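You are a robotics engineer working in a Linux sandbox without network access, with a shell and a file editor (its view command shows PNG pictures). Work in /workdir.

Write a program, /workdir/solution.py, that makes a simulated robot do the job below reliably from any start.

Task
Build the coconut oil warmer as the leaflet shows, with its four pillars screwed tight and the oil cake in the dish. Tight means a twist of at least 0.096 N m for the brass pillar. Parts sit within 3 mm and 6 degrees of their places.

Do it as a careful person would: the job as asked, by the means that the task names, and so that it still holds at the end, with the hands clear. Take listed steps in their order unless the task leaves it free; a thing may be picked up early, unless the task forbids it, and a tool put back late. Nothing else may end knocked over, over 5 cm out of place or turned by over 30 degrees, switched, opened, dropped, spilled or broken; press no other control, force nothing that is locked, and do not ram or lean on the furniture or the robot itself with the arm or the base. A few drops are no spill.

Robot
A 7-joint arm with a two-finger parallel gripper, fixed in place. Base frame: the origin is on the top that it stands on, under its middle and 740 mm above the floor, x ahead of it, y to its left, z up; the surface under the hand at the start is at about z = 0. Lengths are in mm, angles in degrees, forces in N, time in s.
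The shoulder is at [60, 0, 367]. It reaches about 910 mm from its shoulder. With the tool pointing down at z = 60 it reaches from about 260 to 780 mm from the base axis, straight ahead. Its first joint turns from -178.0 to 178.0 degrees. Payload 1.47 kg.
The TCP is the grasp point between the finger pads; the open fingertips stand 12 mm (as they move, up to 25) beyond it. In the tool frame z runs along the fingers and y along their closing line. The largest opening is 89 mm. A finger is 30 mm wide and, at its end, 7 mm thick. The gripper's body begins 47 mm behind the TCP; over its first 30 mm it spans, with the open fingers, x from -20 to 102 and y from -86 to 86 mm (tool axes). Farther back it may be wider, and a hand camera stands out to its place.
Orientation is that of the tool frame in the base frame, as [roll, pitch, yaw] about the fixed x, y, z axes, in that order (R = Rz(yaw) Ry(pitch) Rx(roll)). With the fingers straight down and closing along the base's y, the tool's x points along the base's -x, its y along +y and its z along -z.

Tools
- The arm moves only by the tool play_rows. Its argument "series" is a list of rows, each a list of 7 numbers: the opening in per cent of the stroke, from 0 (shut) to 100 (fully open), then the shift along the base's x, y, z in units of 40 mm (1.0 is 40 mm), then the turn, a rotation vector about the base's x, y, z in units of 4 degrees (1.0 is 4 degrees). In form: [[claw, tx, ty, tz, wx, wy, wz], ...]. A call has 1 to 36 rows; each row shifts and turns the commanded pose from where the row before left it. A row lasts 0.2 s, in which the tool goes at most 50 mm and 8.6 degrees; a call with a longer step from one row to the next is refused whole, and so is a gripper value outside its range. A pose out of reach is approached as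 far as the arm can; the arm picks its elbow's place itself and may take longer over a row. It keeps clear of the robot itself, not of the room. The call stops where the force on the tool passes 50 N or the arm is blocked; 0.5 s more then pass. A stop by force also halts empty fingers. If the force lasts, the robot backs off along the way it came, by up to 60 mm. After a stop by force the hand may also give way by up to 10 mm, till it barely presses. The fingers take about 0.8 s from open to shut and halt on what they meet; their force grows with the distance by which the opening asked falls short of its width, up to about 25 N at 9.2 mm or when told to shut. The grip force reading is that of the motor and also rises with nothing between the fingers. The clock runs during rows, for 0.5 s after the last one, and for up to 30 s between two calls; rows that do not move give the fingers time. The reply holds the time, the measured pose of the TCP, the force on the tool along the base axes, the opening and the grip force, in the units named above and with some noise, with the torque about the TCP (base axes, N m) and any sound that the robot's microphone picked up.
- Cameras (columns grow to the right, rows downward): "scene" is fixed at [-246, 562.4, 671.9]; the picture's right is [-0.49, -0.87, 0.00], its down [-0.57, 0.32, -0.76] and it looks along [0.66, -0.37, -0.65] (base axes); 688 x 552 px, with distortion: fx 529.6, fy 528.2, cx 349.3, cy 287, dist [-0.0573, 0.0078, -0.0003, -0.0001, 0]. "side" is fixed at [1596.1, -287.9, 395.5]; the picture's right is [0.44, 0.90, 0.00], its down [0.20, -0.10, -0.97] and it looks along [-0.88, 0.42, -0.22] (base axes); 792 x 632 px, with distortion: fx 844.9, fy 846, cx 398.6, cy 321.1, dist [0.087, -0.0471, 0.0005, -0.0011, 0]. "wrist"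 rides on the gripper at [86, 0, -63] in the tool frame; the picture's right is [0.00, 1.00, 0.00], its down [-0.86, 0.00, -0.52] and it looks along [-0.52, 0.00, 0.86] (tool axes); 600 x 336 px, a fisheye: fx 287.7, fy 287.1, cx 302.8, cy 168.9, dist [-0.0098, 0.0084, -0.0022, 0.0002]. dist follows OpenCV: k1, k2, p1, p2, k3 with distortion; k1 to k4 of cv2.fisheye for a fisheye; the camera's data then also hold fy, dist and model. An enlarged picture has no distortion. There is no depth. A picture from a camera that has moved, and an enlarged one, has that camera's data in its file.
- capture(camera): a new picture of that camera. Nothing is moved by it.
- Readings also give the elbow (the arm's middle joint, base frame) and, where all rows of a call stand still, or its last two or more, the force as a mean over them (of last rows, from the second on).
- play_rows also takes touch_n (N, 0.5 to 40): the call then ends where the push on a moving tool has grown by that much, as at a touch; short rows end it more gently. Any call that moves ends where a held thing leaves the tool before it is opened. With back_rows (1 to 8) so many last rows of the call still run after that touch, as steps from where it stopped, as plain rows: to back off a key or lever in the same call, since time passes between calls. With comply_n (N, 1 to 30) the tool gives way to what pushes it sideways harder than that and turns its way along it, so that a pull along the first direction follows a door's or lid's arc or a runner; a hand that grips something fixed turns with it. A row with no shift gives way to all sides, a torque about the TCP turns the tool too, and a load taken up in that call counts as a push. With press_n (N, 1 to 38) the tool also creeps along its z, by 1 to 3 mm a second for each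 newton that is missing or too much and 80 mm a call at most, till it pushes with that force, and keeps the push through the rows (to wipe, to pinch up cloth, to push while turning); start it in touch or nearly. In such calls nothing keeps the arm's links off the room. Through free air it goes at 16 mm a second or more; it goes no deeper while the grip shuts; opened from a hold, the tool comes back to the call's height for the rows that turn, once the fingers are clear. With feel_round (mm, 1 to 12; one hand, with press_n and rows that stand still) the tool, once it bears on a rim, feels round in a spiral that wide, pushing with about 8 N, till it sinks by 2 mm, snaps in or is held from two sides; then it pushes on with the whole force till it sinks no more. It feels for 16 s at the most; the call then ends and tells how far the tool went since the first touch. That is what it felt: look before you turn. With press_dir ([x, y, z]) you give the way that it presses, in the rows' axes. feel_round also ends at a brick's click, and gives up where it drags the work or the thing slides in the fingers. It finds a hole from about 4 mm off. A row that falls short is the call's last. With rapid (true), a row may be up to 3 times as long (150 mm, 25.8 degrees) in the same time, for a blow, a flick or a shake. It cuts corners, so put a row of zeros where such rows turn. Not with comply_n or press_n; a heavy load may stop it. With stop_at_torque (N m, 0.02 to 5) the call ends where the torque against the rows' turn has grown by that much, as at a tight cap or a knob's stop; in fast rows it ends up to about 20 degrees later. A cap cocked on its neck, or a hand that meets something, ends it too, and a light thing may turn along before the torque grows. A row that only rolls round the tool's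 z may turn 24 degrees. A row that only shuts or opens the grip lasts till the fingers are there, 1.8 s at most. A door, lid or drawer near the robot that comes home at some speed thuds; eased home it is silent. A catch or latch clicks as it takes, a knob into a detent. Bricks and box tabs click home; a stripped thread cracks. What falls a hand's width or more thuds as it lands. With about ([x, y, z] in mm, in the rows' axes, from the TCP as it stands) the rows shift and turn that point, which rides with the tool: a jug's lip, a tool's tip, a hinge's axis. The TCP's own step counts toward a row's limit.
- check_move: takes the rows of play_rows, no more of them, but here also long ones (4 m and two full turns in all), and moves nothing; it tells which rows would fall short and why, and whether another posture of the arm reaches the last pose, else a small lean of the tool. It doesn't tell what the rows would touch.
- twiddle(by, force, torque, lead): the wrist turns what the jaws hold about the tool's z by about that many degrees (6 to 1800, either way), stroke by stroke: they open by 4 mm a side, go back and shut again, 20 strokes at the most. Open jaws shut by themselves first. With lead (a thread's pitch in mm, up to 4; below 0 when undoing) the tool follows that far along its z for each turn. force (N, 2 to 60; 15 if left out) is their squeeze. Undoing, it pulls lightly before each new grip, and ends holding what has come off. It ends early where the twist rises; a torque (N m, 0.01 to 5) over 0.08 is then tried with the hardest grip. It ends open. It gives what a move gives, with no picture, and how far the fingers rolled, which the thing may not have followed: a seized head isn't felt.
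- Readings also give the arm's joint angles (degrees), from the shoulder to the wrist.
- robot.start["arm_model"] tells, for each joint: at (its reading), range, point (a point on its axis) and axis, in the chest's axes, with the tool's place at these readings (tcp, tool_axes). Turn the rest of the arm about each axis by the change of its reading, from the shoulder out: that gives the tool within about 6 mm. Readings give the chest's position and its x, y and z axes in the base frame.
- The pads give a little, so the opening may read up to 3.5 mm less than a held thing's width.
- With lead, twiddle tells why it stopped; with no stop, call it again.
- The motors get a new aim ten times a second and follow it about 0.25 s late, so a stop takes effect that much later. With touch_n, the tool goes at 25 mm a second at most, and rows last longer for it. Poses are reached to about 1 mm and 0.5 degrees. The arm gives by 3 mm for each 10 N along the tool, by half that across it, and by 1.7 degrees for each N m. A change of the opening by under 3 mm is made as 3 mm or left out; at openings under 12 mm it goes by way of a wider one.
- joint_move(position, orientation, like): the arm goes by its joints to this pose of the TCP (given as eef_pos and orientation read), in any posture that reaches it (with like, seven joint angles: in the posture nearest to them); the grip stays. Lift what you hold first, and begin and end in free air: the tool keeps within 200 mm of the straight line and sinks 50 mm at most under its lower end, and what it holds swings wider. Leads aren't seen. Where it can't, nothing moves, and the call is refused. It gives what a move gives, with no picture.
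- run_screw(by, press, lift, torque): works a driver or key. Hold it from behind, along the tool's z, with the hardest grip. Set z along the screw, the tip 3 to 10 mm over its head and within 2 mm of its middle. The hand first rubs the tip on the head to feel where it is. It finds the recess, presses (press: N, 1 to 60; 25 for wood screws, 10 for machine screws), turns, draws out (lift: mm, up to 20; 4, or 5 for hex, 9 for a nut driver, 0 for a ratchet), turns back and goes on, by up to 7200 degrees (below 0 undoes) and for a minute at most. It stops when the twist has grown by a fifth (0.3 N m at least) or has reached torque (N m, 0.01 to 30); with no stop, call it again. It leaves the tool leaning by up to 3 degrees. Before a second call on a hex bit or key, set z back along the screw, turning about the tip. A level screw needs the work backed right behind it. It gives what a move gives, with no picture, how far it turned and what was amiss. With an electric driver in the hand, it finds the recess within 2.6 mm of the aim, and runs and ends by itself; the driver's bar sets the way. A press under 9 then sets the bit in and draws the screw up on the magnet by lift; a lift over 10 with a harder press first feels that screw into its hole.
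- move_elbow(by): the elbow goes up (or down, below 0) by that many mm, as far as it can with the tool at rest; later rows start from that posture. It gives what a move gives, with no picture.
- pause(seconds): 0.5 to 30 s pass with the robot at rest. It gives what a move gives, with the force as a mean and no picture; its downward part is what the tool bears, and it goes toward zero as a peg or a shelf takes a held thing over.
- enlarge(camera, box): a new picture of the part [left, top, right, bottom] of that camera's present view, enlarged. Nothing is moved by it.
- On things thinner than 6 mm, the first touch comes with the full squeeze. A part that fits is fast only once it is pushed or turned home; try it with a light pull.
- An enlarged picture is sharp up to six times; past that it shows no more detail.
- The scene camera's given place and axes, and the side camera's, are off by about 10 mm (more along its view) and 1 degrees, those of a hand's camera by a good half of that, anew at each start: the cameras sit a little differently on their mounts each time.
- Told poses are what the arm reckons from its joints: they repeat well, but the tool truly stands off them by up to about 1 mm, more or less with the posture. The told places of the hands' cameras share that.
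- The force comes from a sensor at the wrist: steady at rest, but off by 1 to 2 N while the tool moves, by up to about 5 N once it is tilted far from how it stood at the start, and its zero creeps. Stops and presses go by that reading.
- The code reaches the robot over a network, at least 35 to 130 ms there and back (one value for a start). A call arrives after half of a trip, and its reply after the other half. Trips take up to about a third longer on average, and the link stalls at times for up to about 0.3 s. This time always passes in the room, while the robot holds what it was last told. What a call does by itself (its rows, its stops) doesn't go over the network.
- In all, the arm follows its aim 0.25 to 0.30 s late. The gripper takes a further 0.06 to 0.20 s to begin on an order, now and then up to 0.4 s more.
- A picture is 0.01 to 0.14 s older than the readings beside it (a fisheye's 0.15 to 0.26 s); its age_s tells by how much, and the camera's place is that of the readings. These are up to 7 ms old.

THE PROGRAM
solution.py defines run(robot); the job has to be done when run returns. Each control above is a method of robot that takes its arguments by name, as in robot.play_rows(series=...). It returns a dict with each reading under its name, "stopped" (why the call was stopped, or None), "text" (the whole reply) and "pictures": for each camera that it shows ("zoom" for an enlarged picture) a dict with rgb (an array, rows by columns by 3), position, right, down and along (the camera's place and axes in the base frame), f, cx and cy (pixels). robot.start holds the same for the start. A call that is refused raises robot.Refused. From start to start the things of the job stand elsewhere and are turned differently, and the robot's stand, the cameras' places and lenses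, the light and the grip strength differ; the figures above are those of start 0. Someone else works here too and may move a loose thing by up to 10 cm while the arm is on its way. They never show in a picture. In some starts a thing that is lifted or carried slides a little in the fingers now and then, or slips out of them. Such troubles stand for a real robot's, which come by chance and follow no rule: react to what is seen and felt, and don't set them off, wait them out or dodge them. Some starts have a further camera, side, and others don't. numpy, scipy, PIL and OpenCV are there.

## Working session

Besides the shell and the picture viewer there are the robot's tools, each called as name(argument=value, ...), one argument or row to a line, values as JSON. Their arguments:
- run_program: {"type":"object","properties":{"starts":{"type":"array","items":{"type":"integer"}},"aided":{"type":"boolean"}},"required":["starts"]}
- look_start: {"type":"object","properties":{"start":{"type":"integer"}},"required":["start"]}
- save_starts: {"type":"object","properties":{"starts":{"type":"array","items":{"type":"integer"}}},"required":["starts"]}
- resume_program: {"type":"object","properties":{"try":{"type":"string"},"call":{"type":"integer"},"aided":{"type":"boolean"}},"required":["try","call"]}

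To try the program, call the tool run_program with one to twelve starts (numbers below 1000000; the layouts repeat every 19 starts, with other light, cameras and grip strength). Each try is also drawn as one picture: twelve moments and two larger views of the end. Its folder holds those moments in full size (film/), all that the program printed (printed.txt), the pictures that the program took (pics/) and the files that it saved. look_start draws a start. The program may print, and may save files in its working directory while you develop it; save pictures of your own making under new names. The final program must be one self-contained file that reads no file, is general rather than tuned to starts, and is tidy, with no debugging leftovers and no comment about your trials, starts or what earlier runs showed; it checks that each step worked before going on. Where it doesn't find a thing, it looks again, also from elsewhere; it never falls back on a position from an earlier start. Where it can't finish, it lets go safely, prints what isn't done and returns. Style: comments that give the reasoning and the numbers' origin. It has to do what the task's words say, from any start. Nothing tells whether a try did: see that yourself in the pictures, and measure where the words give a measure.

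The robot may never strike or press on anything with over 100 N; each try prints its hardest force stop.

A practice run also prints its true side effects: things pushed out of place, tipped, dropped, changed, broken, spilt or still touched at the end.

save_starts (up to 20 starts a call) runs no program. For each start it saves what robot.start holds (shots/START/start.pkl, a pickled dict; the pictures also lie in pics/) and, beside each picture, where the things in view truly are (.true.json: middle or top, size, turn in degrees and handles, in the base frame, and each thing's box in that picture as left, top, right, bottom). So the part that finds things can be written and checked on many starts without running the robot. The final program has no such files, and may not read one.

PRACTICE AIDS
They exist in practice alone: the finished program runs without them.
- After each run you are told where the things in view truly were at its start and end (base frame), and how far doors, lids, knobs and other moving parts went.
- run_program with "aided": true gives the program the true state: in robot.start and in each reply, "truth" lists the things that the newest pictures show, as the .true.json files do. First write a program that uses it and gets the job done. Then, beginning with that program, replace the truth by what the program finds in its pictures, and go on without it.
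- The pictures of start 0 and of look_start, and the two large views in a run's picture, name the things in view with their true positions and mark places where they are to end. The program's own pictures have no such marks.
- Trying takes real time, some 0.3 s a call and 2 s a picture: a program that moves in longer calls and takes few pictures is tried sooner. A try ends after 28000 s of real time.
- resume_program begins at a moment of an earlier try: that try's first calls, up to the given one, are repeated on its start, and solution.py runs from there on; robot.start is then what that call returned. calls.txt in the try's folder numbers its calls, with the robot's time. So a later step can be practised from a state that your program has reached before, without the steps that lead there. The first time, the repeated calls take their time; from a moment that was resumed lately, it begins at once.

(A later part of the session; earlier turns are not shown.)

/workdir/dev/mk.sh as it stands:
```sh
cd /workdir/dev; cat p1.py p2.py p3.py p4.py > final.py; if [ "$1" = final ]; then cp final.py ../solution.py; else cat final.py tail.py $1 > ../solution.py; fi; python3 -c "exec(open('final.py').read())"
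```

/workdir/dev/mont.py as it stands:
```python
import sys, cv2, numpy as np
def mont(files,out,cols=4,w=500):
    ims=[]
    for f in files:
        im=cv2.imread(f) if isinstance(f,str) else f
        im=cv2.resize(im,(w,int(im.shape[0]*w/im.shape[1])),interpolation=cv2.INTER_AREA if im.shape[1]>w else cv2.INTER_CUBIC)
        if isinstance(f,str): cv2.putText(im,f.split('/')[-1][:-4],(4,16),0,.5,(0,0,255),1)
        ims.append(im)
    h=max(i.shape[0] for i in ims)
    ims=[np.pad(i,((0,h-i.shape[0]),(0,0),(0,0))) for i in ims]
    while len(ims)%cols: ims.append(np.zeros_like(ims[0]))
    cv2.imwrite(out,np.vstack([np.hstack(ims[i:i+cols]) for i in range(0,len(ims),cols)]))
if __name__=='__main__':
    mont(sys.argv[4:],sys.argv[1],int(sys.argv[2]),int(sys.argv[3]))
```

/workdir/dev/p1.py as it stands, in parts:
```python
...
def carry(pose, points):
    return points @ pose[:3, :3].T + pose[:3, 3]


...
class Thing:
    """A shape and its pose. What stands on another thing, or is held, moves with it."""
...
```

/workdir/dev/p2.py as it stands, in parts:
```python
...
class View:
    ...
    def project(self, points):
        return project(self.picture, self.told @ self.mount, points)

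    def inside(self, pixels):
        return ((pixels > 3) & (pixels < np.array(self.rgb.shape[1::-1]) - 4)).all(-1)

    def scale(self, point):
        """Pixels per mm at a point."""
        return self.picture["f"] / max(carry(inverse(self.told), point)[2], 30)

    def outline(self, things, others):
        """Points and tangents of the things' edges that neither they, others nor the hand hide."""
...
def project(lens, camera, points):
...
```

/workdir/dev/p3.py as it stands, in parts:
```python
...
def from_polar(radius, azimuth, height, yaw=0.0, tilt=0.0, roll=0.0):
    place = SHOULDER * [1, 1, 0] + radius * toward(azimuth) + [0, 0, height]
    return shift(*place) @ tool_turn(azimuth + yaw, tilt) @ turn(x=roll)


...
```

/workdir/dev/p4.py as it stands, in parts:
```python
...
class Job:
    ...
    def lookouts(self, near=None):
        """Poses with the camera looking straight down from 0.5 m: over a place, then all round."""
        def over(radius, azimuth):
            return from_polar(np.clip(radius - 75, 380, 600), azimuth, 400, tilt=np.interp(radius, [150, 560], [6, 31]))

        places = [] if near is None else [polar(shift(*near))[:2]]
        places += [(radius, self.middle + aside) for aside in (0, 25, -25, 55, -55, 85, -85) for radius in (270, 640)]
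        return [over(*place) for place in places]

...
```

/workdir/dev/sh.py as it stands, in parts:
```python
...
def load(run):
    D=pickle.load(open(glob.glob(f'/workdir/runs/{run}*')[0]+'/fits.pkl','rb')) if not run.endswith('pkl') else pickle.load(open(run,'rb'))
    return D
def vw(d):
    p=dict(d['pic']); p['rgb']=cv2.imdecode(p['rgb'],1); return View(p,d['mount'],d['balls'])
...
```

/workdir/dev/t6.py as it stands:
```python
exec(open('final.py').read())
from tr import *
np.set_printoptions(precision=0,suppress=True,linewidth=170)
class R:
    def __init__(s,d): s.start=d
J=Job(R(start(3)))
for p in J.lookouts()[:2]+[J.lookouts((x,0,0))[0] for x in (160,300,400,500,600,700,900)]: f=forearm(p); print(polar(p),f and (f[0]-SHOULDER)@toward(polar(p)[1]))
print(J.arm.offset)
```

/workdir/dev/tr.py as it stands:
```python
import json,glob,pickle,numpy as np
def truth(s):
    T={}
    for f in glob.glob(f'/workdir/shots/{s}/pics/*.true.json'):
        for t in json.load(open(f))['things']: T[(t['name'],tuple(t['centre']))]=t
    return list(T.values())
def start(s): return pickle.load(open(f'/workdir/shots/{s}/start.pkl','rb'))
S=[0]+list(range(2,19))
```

```bash
cd /workdir/dev; python3 - <<'E'
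def sub(f,a,b,n=1):
    s=open(f).read(); assert s.count(a)>=1,(f,a); open(f,'w').write(s.replace(a,b) if n==0 else s.replace(a,b,n))
sub('p4.py','from_polar(np.clip(radius - 75, 380, 600), azimuth, 400, tilt=np.interp(radius, [150, 560], [6, 31]))','from_polar(np.interp(radius, [150, 700], [375, 590]), azimuth, 400, tilt=np.interp(radius, [150, 560], [8, 31]))')
sub('p4.py','for radius in (270, 640)','for radius in (230, 640)')
E
sh mk.sh; python3 t6.py
```

```text
[406.  27. 400.   0.  12.  -0.] -71.13621247358925
[567.  27. 400.   0.  31.  -0.] 34.73762426159552
[375.   0. 400.   0.   8.  -0.] -85.36530694970742
[410.   0. 400.   0.  13.  -0.] -69.26327715703147
[449.   0. 400.   0.  19.  -0.] -49.247650495536476
[488.   0. 400.   0.  24.  -0.] -26.680994605228477
[527.   0. 400.   0.  30.  -0.] -1.3846520651137268
[567.   0. 400.   0.  31.  -0.] 34.737624261595585
[590.   0. 400.   0.  31.  -0.] 57.275419940494345
[-1. -0.  0.]
```

run_program(
  starts=[0,3,6,12,18,5],
)

```text
start 0: the program ran to its end; ended at 236 s after 113 calls; force stops 0; side effects: warmer pillar is still touched; picture: runs/015_start0/film.png
truly, at the start (base frame, mm): slate base middle [425.0, 219.0, 23.0], turned -92.0 degrees; candle cup middle [275.0, 182.0, 7.0], turned 93.0 degrees; tealight middle [553.0, 68.0, 9.0], turned 138.0 degrees; glass chimney middle [842.0, 289.0, 28.0], turned 140.0 degrees; top plate middle [632.0, 302.0, 16.0], turned 3.0 degrees; teal dish middle [268.0, -6.0, 21.0], turned 129.0 degrees; coconut oil cake middle [43.0, 372.0, 9.0], turned -141.0 degrees; teal lid middle [707.0, 434.0, 15.0], turned -36.0 degrees; round brush middle [180.0, 341.0, 69.0], turned 19.0 degrees; oil dipper middle [233.0, 359.0, 63.0], turned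 19.0 degrees; brass pillar middle [144.0, 270.0, 50.0], turned 19.0 degrees; brass pillar middle [197.0, 288.0, 50.0], turned 19.0 degrees; brass pillar middle [251.0, 306.0, 50.0], turned 19.0 degrees; brass pillar middle [127.0, 323.0, 50.0], turned 19.0 degrees; plate rest middle [632.0, 302.0, 6.0], turned 3.0 degrees; leaflet middle [336.0, 528.0, 133.0], turned 2.0 degrees
truly, at the end (base frame, mm): slate base middle [425.0, 218.0, 23.0], turned -92.0 degrees; candle cup middle [275.0, 182.0, 7.0], turned 93.0 degrees; tealight middle [553.0, 68.0, 9.0], turned 138.0 degrees; glass chimney middle [842.0, 289.0, 28.0], turned 140.0 degrees; top plate middle [632.0, 302.0, 16.0], turned 3.0 degrees; teal dish middle [268.0, -6.0, 21.0], turned 129.0 degrees; coconut oil cake middle [43.0, 372.0, 9.0], turned -141.0 degrees; teal lid middle [707.0, 434.0, 15.0], turned -36.0 degrees; round brush middle [180.0, 341.0, 69.0], turned 19.0 degrees; oil dipper middle [233.0, 359.0, 63.0], turned 19.0 degrees; brass pillar middle [471.0, 199.0, 65.0], turned -41.0 degrees; brass pillar middle [379.0, 202.0, 69.0], turned -29.0 degrees; brass pillar middle [251.0, 306.0, 50.0], turned 19.0 degrees; brass pillar middle [127.0, 323.0, 50.0], turned 19.0 degrees; parts block middle [189.0, 314.0, 11.0], turned 19.0 degrees; plate rest middle [632.0, 302.0, 6.0], turned 3.0 degrees
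END Trouble('a move was stopped: stopped in row 7: the held thing left the tool; the commanded pose is now the measured one')
sim 236.3 real 327

start 3: the program ran to its end; ended at 835 s after 343 calls; force stops 0; side effects: warmer plate is still touched; picture: runs/015_start3/film.png
truly, at the start (base frame, mm): slate base middle [422.0, 105.0, 23.0], turned -173.0 degrees; candle cup middle [443.0, 367.0, 7.0], turned 109.0 degrees; tealight middle [221.0, 248.0, 9.0], turned -178.0 degrees; glass chimney middle [296.0, 322.0, 28.0], turned 160.0 degrees; top plate middle [210.0, 136.0, 16.0], turned -172.0 degrees; teal dish middle [688.0, 119.0, 21.0], turned 81.0 degrees; coconut oil cake middle [831.0, 177.0, 9.0], turned -130.0 degrees; teal lid middle [192.0, -4.0, 15.0], turned -151.0 degrees; round brush middle [595.0, 265.0, 69.0], turned -161.0 degrees; oil dipper middle [542.0, 247.0, 63.0], turned -161.0 degrees; brass pillar middle [630.0, 337.0, 50.0], turned -161.0 degrees; brass pillar middle [577.0, 318.0, 50.0], turned -161.0 degrees; brass pillar middle [524.0, 300.0, 50.0], turned -161.0 degrees; brass pillar middle [648.0, 284.0, 50.0], turned -161.0 degrees; plate rest middle [210.0, 136.0, 6.0], turned -172.0 degrees; leaflet middle [492.0, -167.0, 133.0], turned 168.0 degrees
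truly, at the end (base frame, mm): slate base middle [422.0, 104.0, 23.0], turned -174.0 degrees; candle cup middle [450.0, 107.0, 27.0], turned 85.0 degrees; tealight middle [450.0, 106.0, 35.0], turned 140.0 degrees; glass chimney middle [450.0, 107.0, 48.0], turned 126.0 degrees; top plate middle [209.0, 135.0, 46.0], turned -171.0 degrees; teal dish middle [688.0, 119.0, 21.0], turned 81.0 degrees; coconut oil cake middle [831.0, 177.0, 9.0], turned -130.0 degrees; teal lid middle [192.0, -4.0, 15.0], turned -151.0 degrees; round brush middle [595.0, 265.0, 69.0], turned -161.0 degrees; oil dipper middle [542.0, 247.0, 63.0], turned -161.0 degrees; brass pillar middle [409.0, 56.0, 65.0], turned 179.0 degrees; brass pillar middle [399.0, 148.0, 65.0], turned 159.0 degrees; brass pillar middle [490.0, 158.0, 65.0], turned 131.0 degrees; brass pillar middle [500.0, 66.0, 65.0], turned 180.0 degrees; plate rest middle [209.0, 136.0, 6.0], turned -171.0 degrees; parts block middle [586.0, 292.0, 11.0], turned -161.0 degrees
END Trouble('no clear route')
sim 834.4 real 1134

start 6: the program ran to its end; ended at 78 s after 60 calls; force stops 0; side effects: warmer pillar is still touched; picture: runs/015_start6/film.png
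truly, at the start (base frame, mm): slate base middle [517.0, -164.0, 23.0], turned 128.0 degrees; candle cup middle [503.0, 162.0, 7.0], turned 117.0 degrees; tealight middle [798.0, -178.0, 9.0], turned -150.0 degrees; glass chimney middle [883.0, -72.0, 28.0], turned -165.0 degrees; top plate middle [678.0, 59.0, 16.0], turned -18.0 degrees; teal dish middle [183.0, 29.0, 21.0], turned -9.0 degrees; coconut oil cake middle [45.0, -176.0, 9.0], turned -145.0 degrees; teal lid middle [828.0, 94.0, 15.0], turned 15.0 degrees; round brush middle [371.0, 125.0, 69.0], turned -28.0 degrees; oil dipper middle [420.0, 98.0, 63.0], turned -28.0 degrees; brass pillar middle [295.0, 102.0, 50.0], turned -28.0 degrees; brass pillar middle [344.0, 75.0, 50.0], turned -28.0 degrees; brass pillar middle [394.0, 49.0, 50.0], turned -28.0 degrees; brass pillar middle [321.0, 151.0, 50.0], turned -28.0 degrees; leaflet middle [401.0, 311.0, 133.0], turned 2.0 degrees; parts block middle [358.0, 100.0, 11.0], turned -28.0 degrees
truly, at the end (base frame, mm): slate base middle [517.0, -164.0, 23.0], turned 128.0 degrees; candle cup middle [503.0, 162.0, 7.0], turned 117.0 degrees; tealight middle [798.0, -178.0, 9.0], turned -150.0 degrees; glass chimney middle [883.0, -72.0, 28.0], turned -165.0 degrees; top plate middle [678.0, 59.0, 16.0], turned -18.0 degrees; teal dish middle [183.0, 29.0, 21.0], turned -9.0 degrees; coconut oil cake middle [45.0, -176.0, 9.0], turned -145.0 degrees; teal lid middle [828.0, 94.0, 15.0], turned 15.0 degrees; round brush middle [371.0, 125.0, 69.0], turned -28.0 degrees; oil dipper middle [420.0, 98.0, 63.0], turned -28.0 degrees; brass pillar middle [295.0, 102.0, 79.0], turned -28.0 degrees; brass pillar middle [344.0, 75.0, 50.0], turned -28.0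 degrees; brass pillar middle [394.0, 49.0, 50.0], turned -28.0 degrees; brass pillar middle [321.0, 151.0, 50.0], turned -28.0 degrees; parts block middle [358.0, 100.0, 11.0], turned -28.0 degrees; leaflet middle [401.0, 311.0, 133.0], turned 2.0 degrees
END Trouble('no clear route')
sim 77.3 real 116

start 12: the program ran to its end; ended at 748 s after 272 calls; force stops 0; side effects: none; picture: runs/015_start12/film.png
truly, at the start (base frame, mm): slate base middle [542.0, 63.0, 23.0], turned 87.0 degrees; candle cup middle [445.0, 383.0, 7.0], turned 173.0 degrees; tealight middle [149.0, 256.0, 9.0], turned 74.0 degrees; glass chimney middle [285.0, 323.0, 28.0], turned 156.0 degrees; top plate middle [305.0, 66.0, 16.0], turned 159.0 degrees; teal dish middle [868.0, 36.0, 21.0], turned 147.0 degrees; coconut oil cake middle [630.0, 360.0, 9.0], turned 145.0 degrees; teal lid middle [384.0, 233.0, 15.0], turned 171.0 degrees; round brush middle [752.0, 199.0, 69.0], turned -173.0 degrees; oil dipper middle [696.0, 192.0, 63.0], turned -173.0 degrees; brass pillar middle [800.0, 261.0, 50.0], turned -173.0 degrees; brass pillar middle [745.0, 254.0, 50.0], turned -173.0 degrees; brass pillar middle [689.0, 247.0, 50.0], turned -173.0 degrees; brass pillar middle [807.0, 205.0, 50.0], turned -173.0 degrees
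truly, at the end (base frame, mm): slate base middle [541.0, 63.0, 23.0], turned 87.0 degrees; candle cup middle [539.0, 35.0, 27.0], turned 140.0 degrees; tealight middle [57.0, 250.0, 9.0], turned 70.0 degrees; glass chimney middle [285.0, 323.0, 28.0], turned 156.0 degrees; top plate middle [305.0, 66.0, 16.0], turned 159.0 degrees; teal dish middle [868.0, 36.0, 21.0], turned 147.0 degrees; coconut oil cake middle [630.0, 360.0, 9.0], turned 145.0 degrees; teal lid middle [384.0, 233.0, 15.0], turned 171.0 degrees; round brush middle [752.0, 199.0, 69.0], turned -173.0 degrees; oil dipper middle [696.0, 192.0, 63.0], turned -173.0 degrees; brass pillar middle [496.0, 84.0, 65.0], turned 176.0 degrees; brass pillar middle [588.0, 78.0, 65.0], turned 136.0 degrees; brass pillar middle [583.0, -13.0, 65.0], turned 110.0 degrees; brass pillar middle [491.0, -8.0, 65.0], turned 168.0 degrees; plate rest middle [305.0, 66.0, 6.0], turned 159.0 degrees
END Trouble('the fingers closed to 0.0 mm on the tealight')
sim 747.5 real 1040

start 18: the program ran to its end; ended at 223 s after 102 calls; force stops 0; side effects: warmer pillar is still touched; picture: runs/015_start18/film.png
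truly, at the start (base frame, mm): slate base middle [465.0, 282.0, 23.0], turned 179.0 degrees; candle cup middle [457.0, 151.0, 7.0], turned 157.0 degrees; tealight middle [276.0, 372.0, 9.0], turned 139.0 degrees; glass chimney middle [442.0, 486.0, 28.0], turned -155.0 degrees; top plate middle [215.0, 239.0, 16.0], turned 179.0 degrees; teal dish middle [722.0, 501.0, 21.0], turned -78.0 degrees; coconut oil cake middle [679.0, 5.0, 9.0], turned -31.0 degrees; teal lid middle [330.0, 478.0, 15.0], turned 140.0 degrees; round brush middle [699.0, 258.0, 69.0], turned -163.0 degrees; oil dipper middle [646.0, 241.0, 63.0], turned -163.0 degrees; brass pillar middle [736.0, 327.0, 50.0], turned -163.0 degrees; brass pillar middle [683.0, 311.0, 50.0], turned -163.0 degrees; brass pillar middle [629.0, 295.0, 50.0], turned -163.0 degrees; brass pillar middle [753.0, 274.0, 50.0], turned -163.0 degrees; leaflet middle [405.0, -25.0, 133.0], turned 178.0 degrees
truly, at the end (base frame, mm): slate base middle [465.0, 282.0, 23.0], turned 179.0 degrees; candle cup middle [457.0, 151.0, 7.0], turned 157.0 degrees; tealight middle [276.0, 372.0, 9.0], turned 139.0 degrees; glass chimney middle [442.0, 486.0, 28.0], turned -155.0 degrees; top plate middle [215.0, 239.0, 16.0], turned 179.0 degrees; teal dish middle [722.0, 501.0, 21.0], turned -78.0 degrees; coconut oil cake middle [679.0, 5.0, 9.0], turned -31.0 degrees; teal lid middle [330.0, 478.0, 15.0], turned 140.0 degrees; round brush middle [692.0, 259.0, 69.0], turned -161.0 degrees; oil dipper middle [639.0, 241.0, 63.0], turned -161.0 degrees; brass pillar middle [446.0, 236.0, 65.0], turned -159.0 degrees; brass pillar middle [666.0, 314.0, 50.0], turned -162.0 degrees; brass pillar middle [621.0, 294.0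, 50.0], turned -162.0 degrees; brass pillar middle [745.0, 277.0, 50.0], turned -161.0 degrees; parts block middle [683.0, 286.0, 11.0], turned -161.0 degrees; leaflet middle [405.0, -25.0, 133.0], turned 178.0 degrees
END Trouble("a move was stopped: stopped in row 12: the force on the tool changed by as much as was asked; the commanded pose now lies on the row's line, as far along as the tool got")
sim 222.8 real 297

start 5: the program ran to its end; ended at 79 s after 65 calls; force stops 0; side effects: warmer pillar is still touched; picture: runs/015_start5/film.png
truly, at the start (base frame, mm): slate base middle [515.0, 311.0, 23.0], turned -92.0 degrees; candle cup middle [543.0, 102.0, 7.0], turned 104.0 degrees; tealight middle [870.0, 24.0, 9.0], turned -137.0 degrees; glass chimney middle [661.0, 303.0, 28.0], turned -162.0 degrees; top plate middle [807.0, 292.0, 16.0], turned 24.0 degrees; teal dish middle [204.0, -13.0, 21.0], turned -13.0 degrees; coconut oil cake middle [303.0, 359.0, 9.0], turned -167.0 degrees; teal lid middle [697.0, 51.0, 15.0], turned -69.0 degrees; round brush middle [292.0, 233.0, 69.0], turned -4.0 degrees; oil dipper middle [348.0, 229.0, 63.0], turned -4.0 degrees; brass pillar middle [232.0, 181.0, 50.0], turned -4.0 degrees; brass pillar middle [288.0, 177.0, 50.0], turned -4.0 degrees; brass pillar middle [344.0, 173.0, 50.0], turned -4.0 degrees; brass pillar middle [236.0, 237.0, 50.0], turned -4.0 degrees; parts block middle [290.0, 205.0, 11.0], turned -4.0 degrees; leaflet middle [446.0, 594.0, 133.0], turned 1.0 degrees
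truly, at the end (base frame, mm): slate base middle [515.0, 311.0, 23.0], turned -92.0 degrees; candle cup middle [543.0, 102.0, 7.0], turned 104.0 degrees; tealight middle [870.0, 24.0, 9.0], turned -137.0 degrees; glass chimney middle [661.0, 303.0, 28.0], turned -162.0 degrees; top plate middle [807.0, 292.0, 16.0], turned 24.0 degrees; teal dish middle [204.0, -13.0, 21.0], turned -13.0 degrees; coconut oil cake middle [303.0, 359.0, 9.0], turned -167.0 degrees; teal lid middle [697.0, 51.0, 15.0], turned -69.0 degrees; round brush middle [292.0, 233.0, 69.0], turned -4.0 degrees; oil dipper middle [348.0, 229.0, 63.0], turned -4.0 degrees; brass pillar middle [232.0, 181.0, 79.0], turned -4.0 degrees; brass pillar middle [288.0, 177.0, 50.0], turned -4.0 degrees; brass pillar middle [344.0, 173.0, 50.0], turned -4.0 degrees; brass pillar middle [236.0, 237.0, 50.0], turned -4.0 degrees; parts block middle [290.0, 205.0, 11.0], turned -4.0 degrees
END Trouble('no clear route')
sim 78.2 real 127
```

```bash
cd /workdir/runs; f(){ tail -$2 015_start$1/log.txt | sed -e 's/  */ /g; s/; the commanded pose.*//' | cut -c1-230; }; echo == 0; f 0 12; echo == 12; f 12 7; echo == 18; f 18 8; echo == 3; grep -E 'HELD|lower' 015_start3/log.txt | sed -e 's/ at \[.*//; s/  */ /g' | cut -c1-130
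```

```text
== 0
 208.6 #91 fit pillar 0.95 d [-0.17 0.44 0. ] rot [0. 0. 0.] at [469.9 199.3 20. ]
 208.6 #91 mount_part pillar -> None (202s)
 208.6 #92 choose_grasp pillar -> (60, 0, 34) (2s)
 217.5 #96 fit rack 0.77 d [-0.11 -0.37 0. ] rot [ 0. 0. -0.21] at [188.1 314.5 0. ]
 226.1 #102 fit pillar HELD 0.89 d [-0.2 -0.33 0.09] rot [ 0.75 -0.38 -0. ] at [196.7 287.3 5. ]
 228.1 #103 pick pillar -> None [319. 65. 116. 14. -0. 0.] w17.6 g24.8 e1 (22s)
 228.1 #104 choose_seating pillar -> (60.018011424270284, 0.0) (1s)
 232.9 #108 fit pillar HELD 0.92 d [0.19 0.38 0.89] rot [-0.35 -0.36 -0. ] at [379. 201.8 103.5]
 232.9 #109 fit slate 0.92 d [0.2 0.22 0. ] rot [ 0. 0. -0.01] at [425. 218.8 0. ]
 234.3 #111 play_rows {} eef_pos: [378.3, 202.8, 137.3] | wrist_force: [-0.2, 0.3, 1.5] | width: 0.0 | stopped in row 7: the held thing left the tool
 236.3 #111 lower TROUBLE a move was stopped: stopped in row 7: the held thing left the tool
 236.3 END Trouble('a move was stopped: stopped in row 7: the held thing left the tool
== 12
 731.2 #257 fit slate 0.90 d [ 0.14 -0.24 0. ] rot [0. 0. 0.01] at [542.6 62.9 0. ]
 731.2 #258 fit cup 0.99 d [-0.94 -0.52 0. ] rot [0. 0. 0.] at [540.2 34.5 20. ]
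 731.2 #258 mount_part cup -> None (67s)
 731.2 #259 choose_grasp tealight -> (70, 0, 52.6) (1s)
 737.9 #263 fit tealight 0.99 d [0.19 0.01 0. ] rot [0. 0. 0.] at [149.9 255.5 0. ]
 747.5 #270 pick TROUBLE the fingers closed to 0.0 mm on the tealight
 747.5 END Trouble('the fingers closed to 0.0 mm on the tealight') ['run:1273', 'run:1224', 'build:1220', 'mount_part:1190', 'pick:1063']
== 18
 206.1 #88 mount_part pillar -> None (193s)
 206.1 #89 choose_grasp pillar -> (230, 0, 34) (2s)
 214.5 #93 fit rack 0.75 d [-8.15 1.36 0. ] rot [0. 0. 1.68] at [682.3 285. 0. ]
 214.5 #94 choose_grasp pillar -> (230, 0, 34) (2s)
 218.6 #98 fit rack 0.71 d [-0.4 -0.09 0. ] rot [0. 0. 0.04] at [681.9 284.9 0. ]
 219.7 #100 play_rows {'touch_n': 6} eef_pos: [673.7, 312.9, 117.8] | wrist_force: [0.1, 0.0, 1.4] | width: 34.5 | stopped in row 12: TOUCH
 222.8 #100 pick TROUBLE a move was stopped: stopped in row 12: the force on the tool changed by as much as was asked
 222.8 END Trouble("a move was stopped: stopped in row 12: the force on the tool changed by as much as was asked
== 3
 88.4 #70 fit pillar HELD 0.85 d [ 0.6 -0.17 -0.44] rot [ 0. 0.63 -0. ]
 97.0 #76 fit pillar HELD 0.92 d [-0.36 0.03 0.04] rot [-0.03 -0.25 -0. ]
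 105.4 #82 lower pillar -> True off [0.31 0.04 0.3 ] lean 0.1 F [0.6, 0.1, -2.7] (10s)
 245.7 #111 fit pillar HELD 0.83 d [ 0.79 -0.16 0.16] rot [ 0.01 0.87 -0. ]
 253.8 #117 fit pillar HELD 0.94 d [-0.53 -0.05 -0.29] rot [ 0.02 -0.71 -0. ]
 264.9 #126 lower pillar -> True off [-0.23 0.06 0.13] lean 0.4 F [0.1, 0.2, -3.0] (14s)
 406.4 #155 fit pillar HELD 0.93 d [1.03 0.03 0.24] rot [-0.18 0.66 -0. ]
 413.8 #161 fit pillar HELD 0.94 d [-0.37 -0.07 -0.18] rot [ 0.06 -0.42 -0. ]
 423.1 #168 lower pillar -> True off [-0.05 0.1 0.14] lean 0.1 F [0.0, 0.5, -2.0] (11s)
 557.7 #198 fit pillar HELD 0.88 d [ 0.44 -0.28 0.02] rot [ 0.14 0.44 -0. ]
 565.2 #204 fit pillar HELD 0.93 d [-0.05 0.03 -0.28] rot [-0.04 -0.27 0. ]
 576.2 #213 lower pillar -> True off [-0.33 -0.51 0.16] lean 0.2 F [0.6, -0.5, -1.6] (17s)
 711.6 #244 fit cup HELD 0.90 d [ 0.83 -0.15 -0.38] rot [-0.1 0.01 -0. ]
 719.5 #250 fit cup HELD 0.89 d [-0.04 0.02 0.01] rot [ 0.06 -0.08 -0. ]
 730.5 #259 lower cup -> True off [0.54 0.02 0.57] lean 0.2 F [-0.3, -0.6, 0.2] (19s)
 751.0 #276 fit tealight HELD 0.96 d [ 0.74 -0.06 -0.63] rot [-0.62 -0.18 -0. ]
 759.5 #282 fit tealight HELD 0.99 d [ 0.23 0.02 -0.27] rot [-0.13 0.22 -0. ]
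 769.0 #290 lower tealight -> True off [ 0.86 -0.23 3.41] lean 0.3 F [0.4, -0.2, -0.4] (11s)
 790.1 #307 fit chimney HELD 0.96 d [ 0.39 -0.26 0.15] rot [ 0.06 -0.31 -0. ]
 798.4 #313 fit chimney HELD 0.86 d [ 0.08 0.03 -0.06] rot [-0.03 -0.05 0. ]
 808.0 #319 lower chimney -> True off [0.53 0.68 0.01] lean 0.1 F [0.1, -0.2, -0.2] (12s)
 832.2 #339 fit plate HELD 0.86 d [-0.07 -0.38 0.55] rot [-0.08 -0.04 -0.58]
```

```bash
cd /workdir/dev; grep -E "fit rack|pick" ../runs/015_start18/log.txt | sed -e 's/  */ /g' | cut -c1-150; python3 sh.py 015_start18 2 700 $(grep -E "fit rack" ../runs/015_start18/log.txt | tail -3 | sed 's/.*#//; s/ .*//') $(grep -E "HELD" ../runs/015_start18/log.txt | head -1 | sed 's/.*#//; s/ .*//')
```

```text
 54.7 #43 fit rack 0.43 d [ 0.26 -1.77 0. ] rot [ 0. 0. -0.92] at [690.3 283.2 0. ]
 54.7 #43 fit rack 0.77 d [ 0.26 -1.76 0. ] rot [ 0. 0. -0.93] at [690.3 283.2 0. ]
 63.9 #49 fit rack 0.85 d [0.18 0.36 0. ] rot [ 0. 0. -0.05] at [690.4 283.6 0. ]
 76.4 #59 pick pillar -> None [752. 26. 116. 1. 10. -0.] w17.7 g23.0 e-14 (29s)
 214.5 #93 fit rack 0.75 d [-8.15 1.36 0. ] rot [0. 0. 1.68] at [682.3 285. 0. ]
 218.6 #98 fit rack 0.71 d [-0.4 -0.09 0. ] rot [0. 0. 0.04] at [681.9 284.9 0. ]
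 222.8 #100 pick TROUBLE a move was stopped: stopped in row 12: the force on the tool changed by as much as was asked; the commanded pose now lies on 
 222.8 END Trouble("a move was stopped: stopped in row 12: the force on the tool changed by as much as was asked; the commanded pose now lies on the r
```

View /workdir/v/a.png

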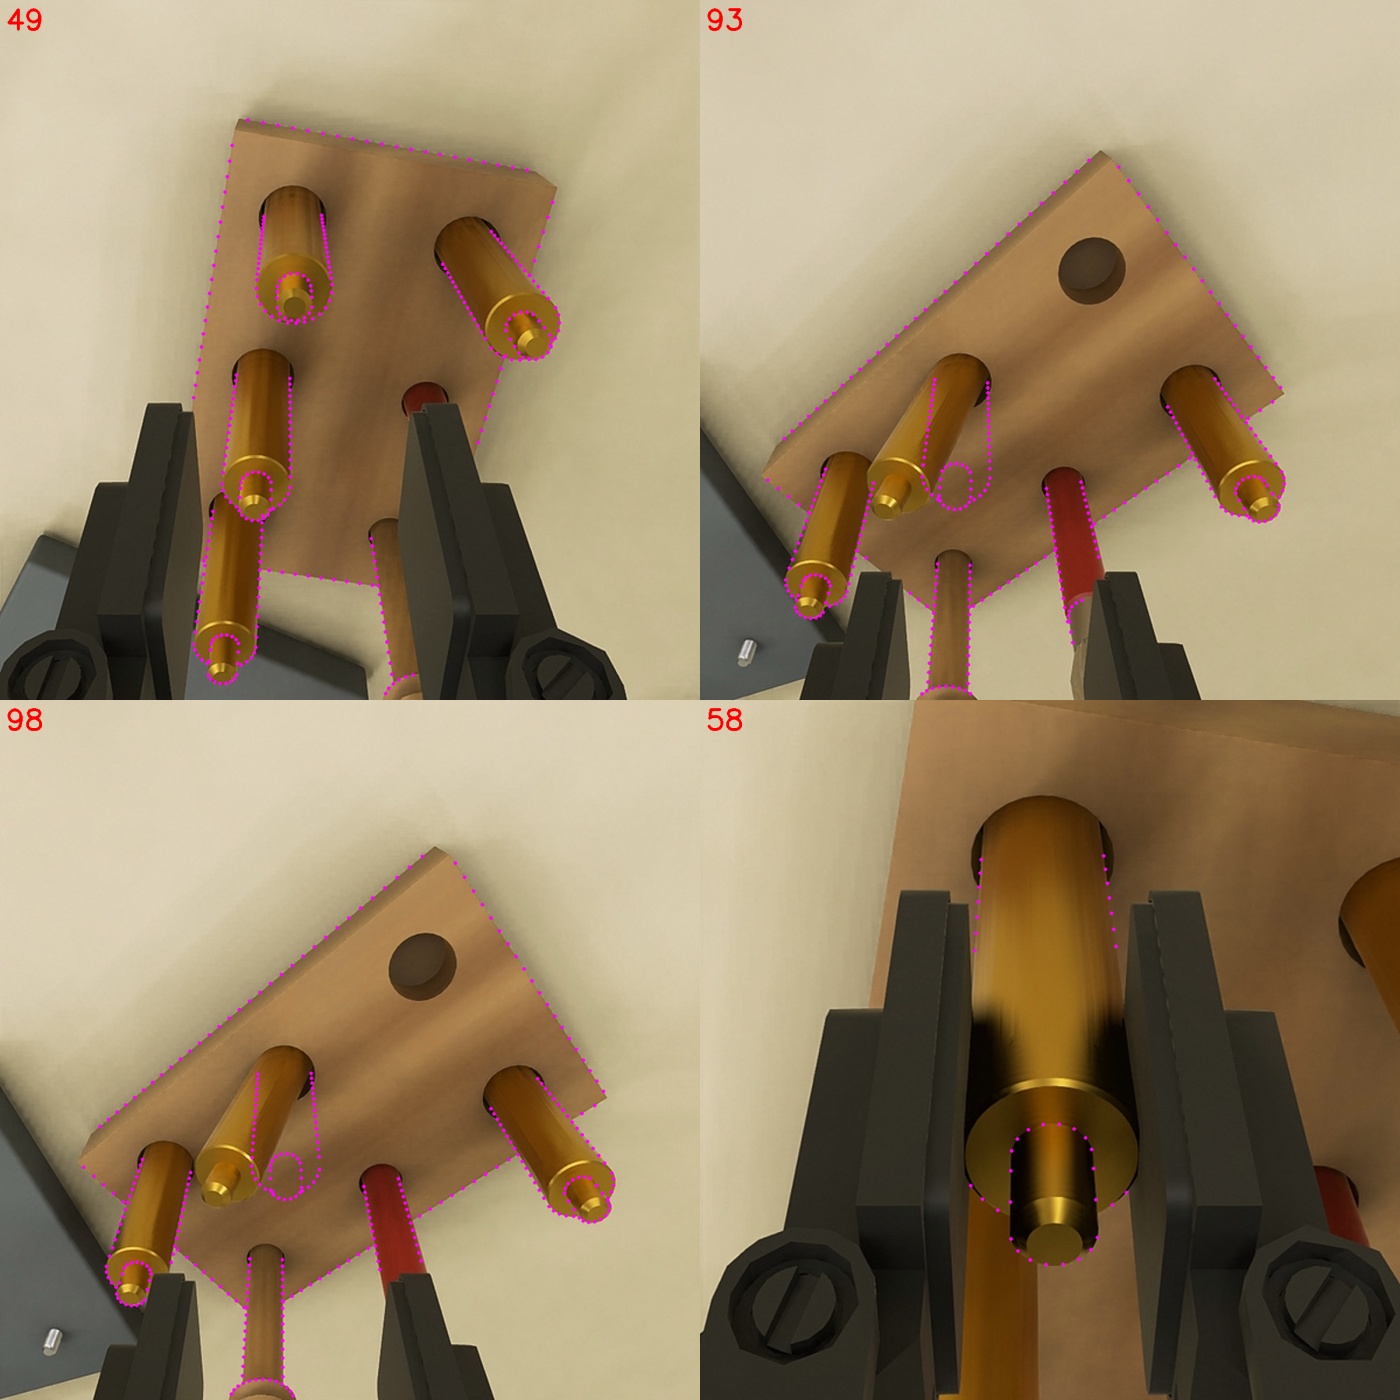

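```bash
cd /workdir/dev; cat > m1.py <<'E'
from sh import *
ims=[]
for run in ('015_start3','015_start12','011_start5','011_start0'):
    for d in load(run):
        f=d['fits'][-1]  if d['fits'] else None
        if f and f['kind']=='rack' and f['s']>.7:
            v=vw(d)
            for k,p in f['riders']:
                if k in('dipper','brush'):
                    t=Thing(k,p); u=v.project(carry(p,np.array([[0,0,60.],[0,0,132]])))
                    if not v.inside(u).all(): continue
                    pts=v.outline([t],[Thing('rack',f['p1'])]+[Thing(a,b) for a,b in f['riders'] if a!=k])[0]
                    if len(pts)<70: continue
                    L=np.linalg.norm(u[1]-u[0]); c=u.mean(0); r=int(L*.5+14*v.scale(p[:3,3]+[0,0,100])); 
                    im=cv2.getRectSubPix(v.picture['rgb'][...,::-1].copy(),(2*r,2*r),tuple(c)); kk=450/(2*r); im=cv2.resize(im,(450,450),interpolation=cv2.INTER_CUBIC)
                    for q in (v.project(pts)-c)*kk+224.5: cv2.circle(im,(int(q[0]*16),int(q[1]*16)),20,(255,0,255),-1,cv2.LINE_AA,4)
                    ims.append((L,k,im))
ims.sort(key=lambda a:-a[0]); print([(round(a[0]),a[1]) for a in ims])
mont([a[2] for a in ims if a[1]=='dipper'][:3]+[a[2] for a in ims if a[1]=='brush'][:3],'/workdir/v/a.png',3,450)
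E
python3 m1.py
```

```text
[]Traceback (most recent call last):
  File "/workdir/dev/m1.py", line 19, in <module>
    mont([a[2] for a in ims if a[1]=='dipper'][:3]+[a[2] for a in ims if a[1]=='brush'][:3],'/workdir/v/a.png',3,450)
    ~~~~^^^^^^^^^^^^^^^^^^^^^^^^^^^^^^^^^^^^^^^^^^^^^^^^^^^^^^^^^^^^^^^^^^^^^^^^^^^^^^^^^^^^^^^^^^^^^^^^^^^^^^^^^^^^^
  File "/workdir/dev/mont.py", line 9, in mont
    h=max(i.shape[0] for i in ims)
ValueError: max() iterable argument is empty
```

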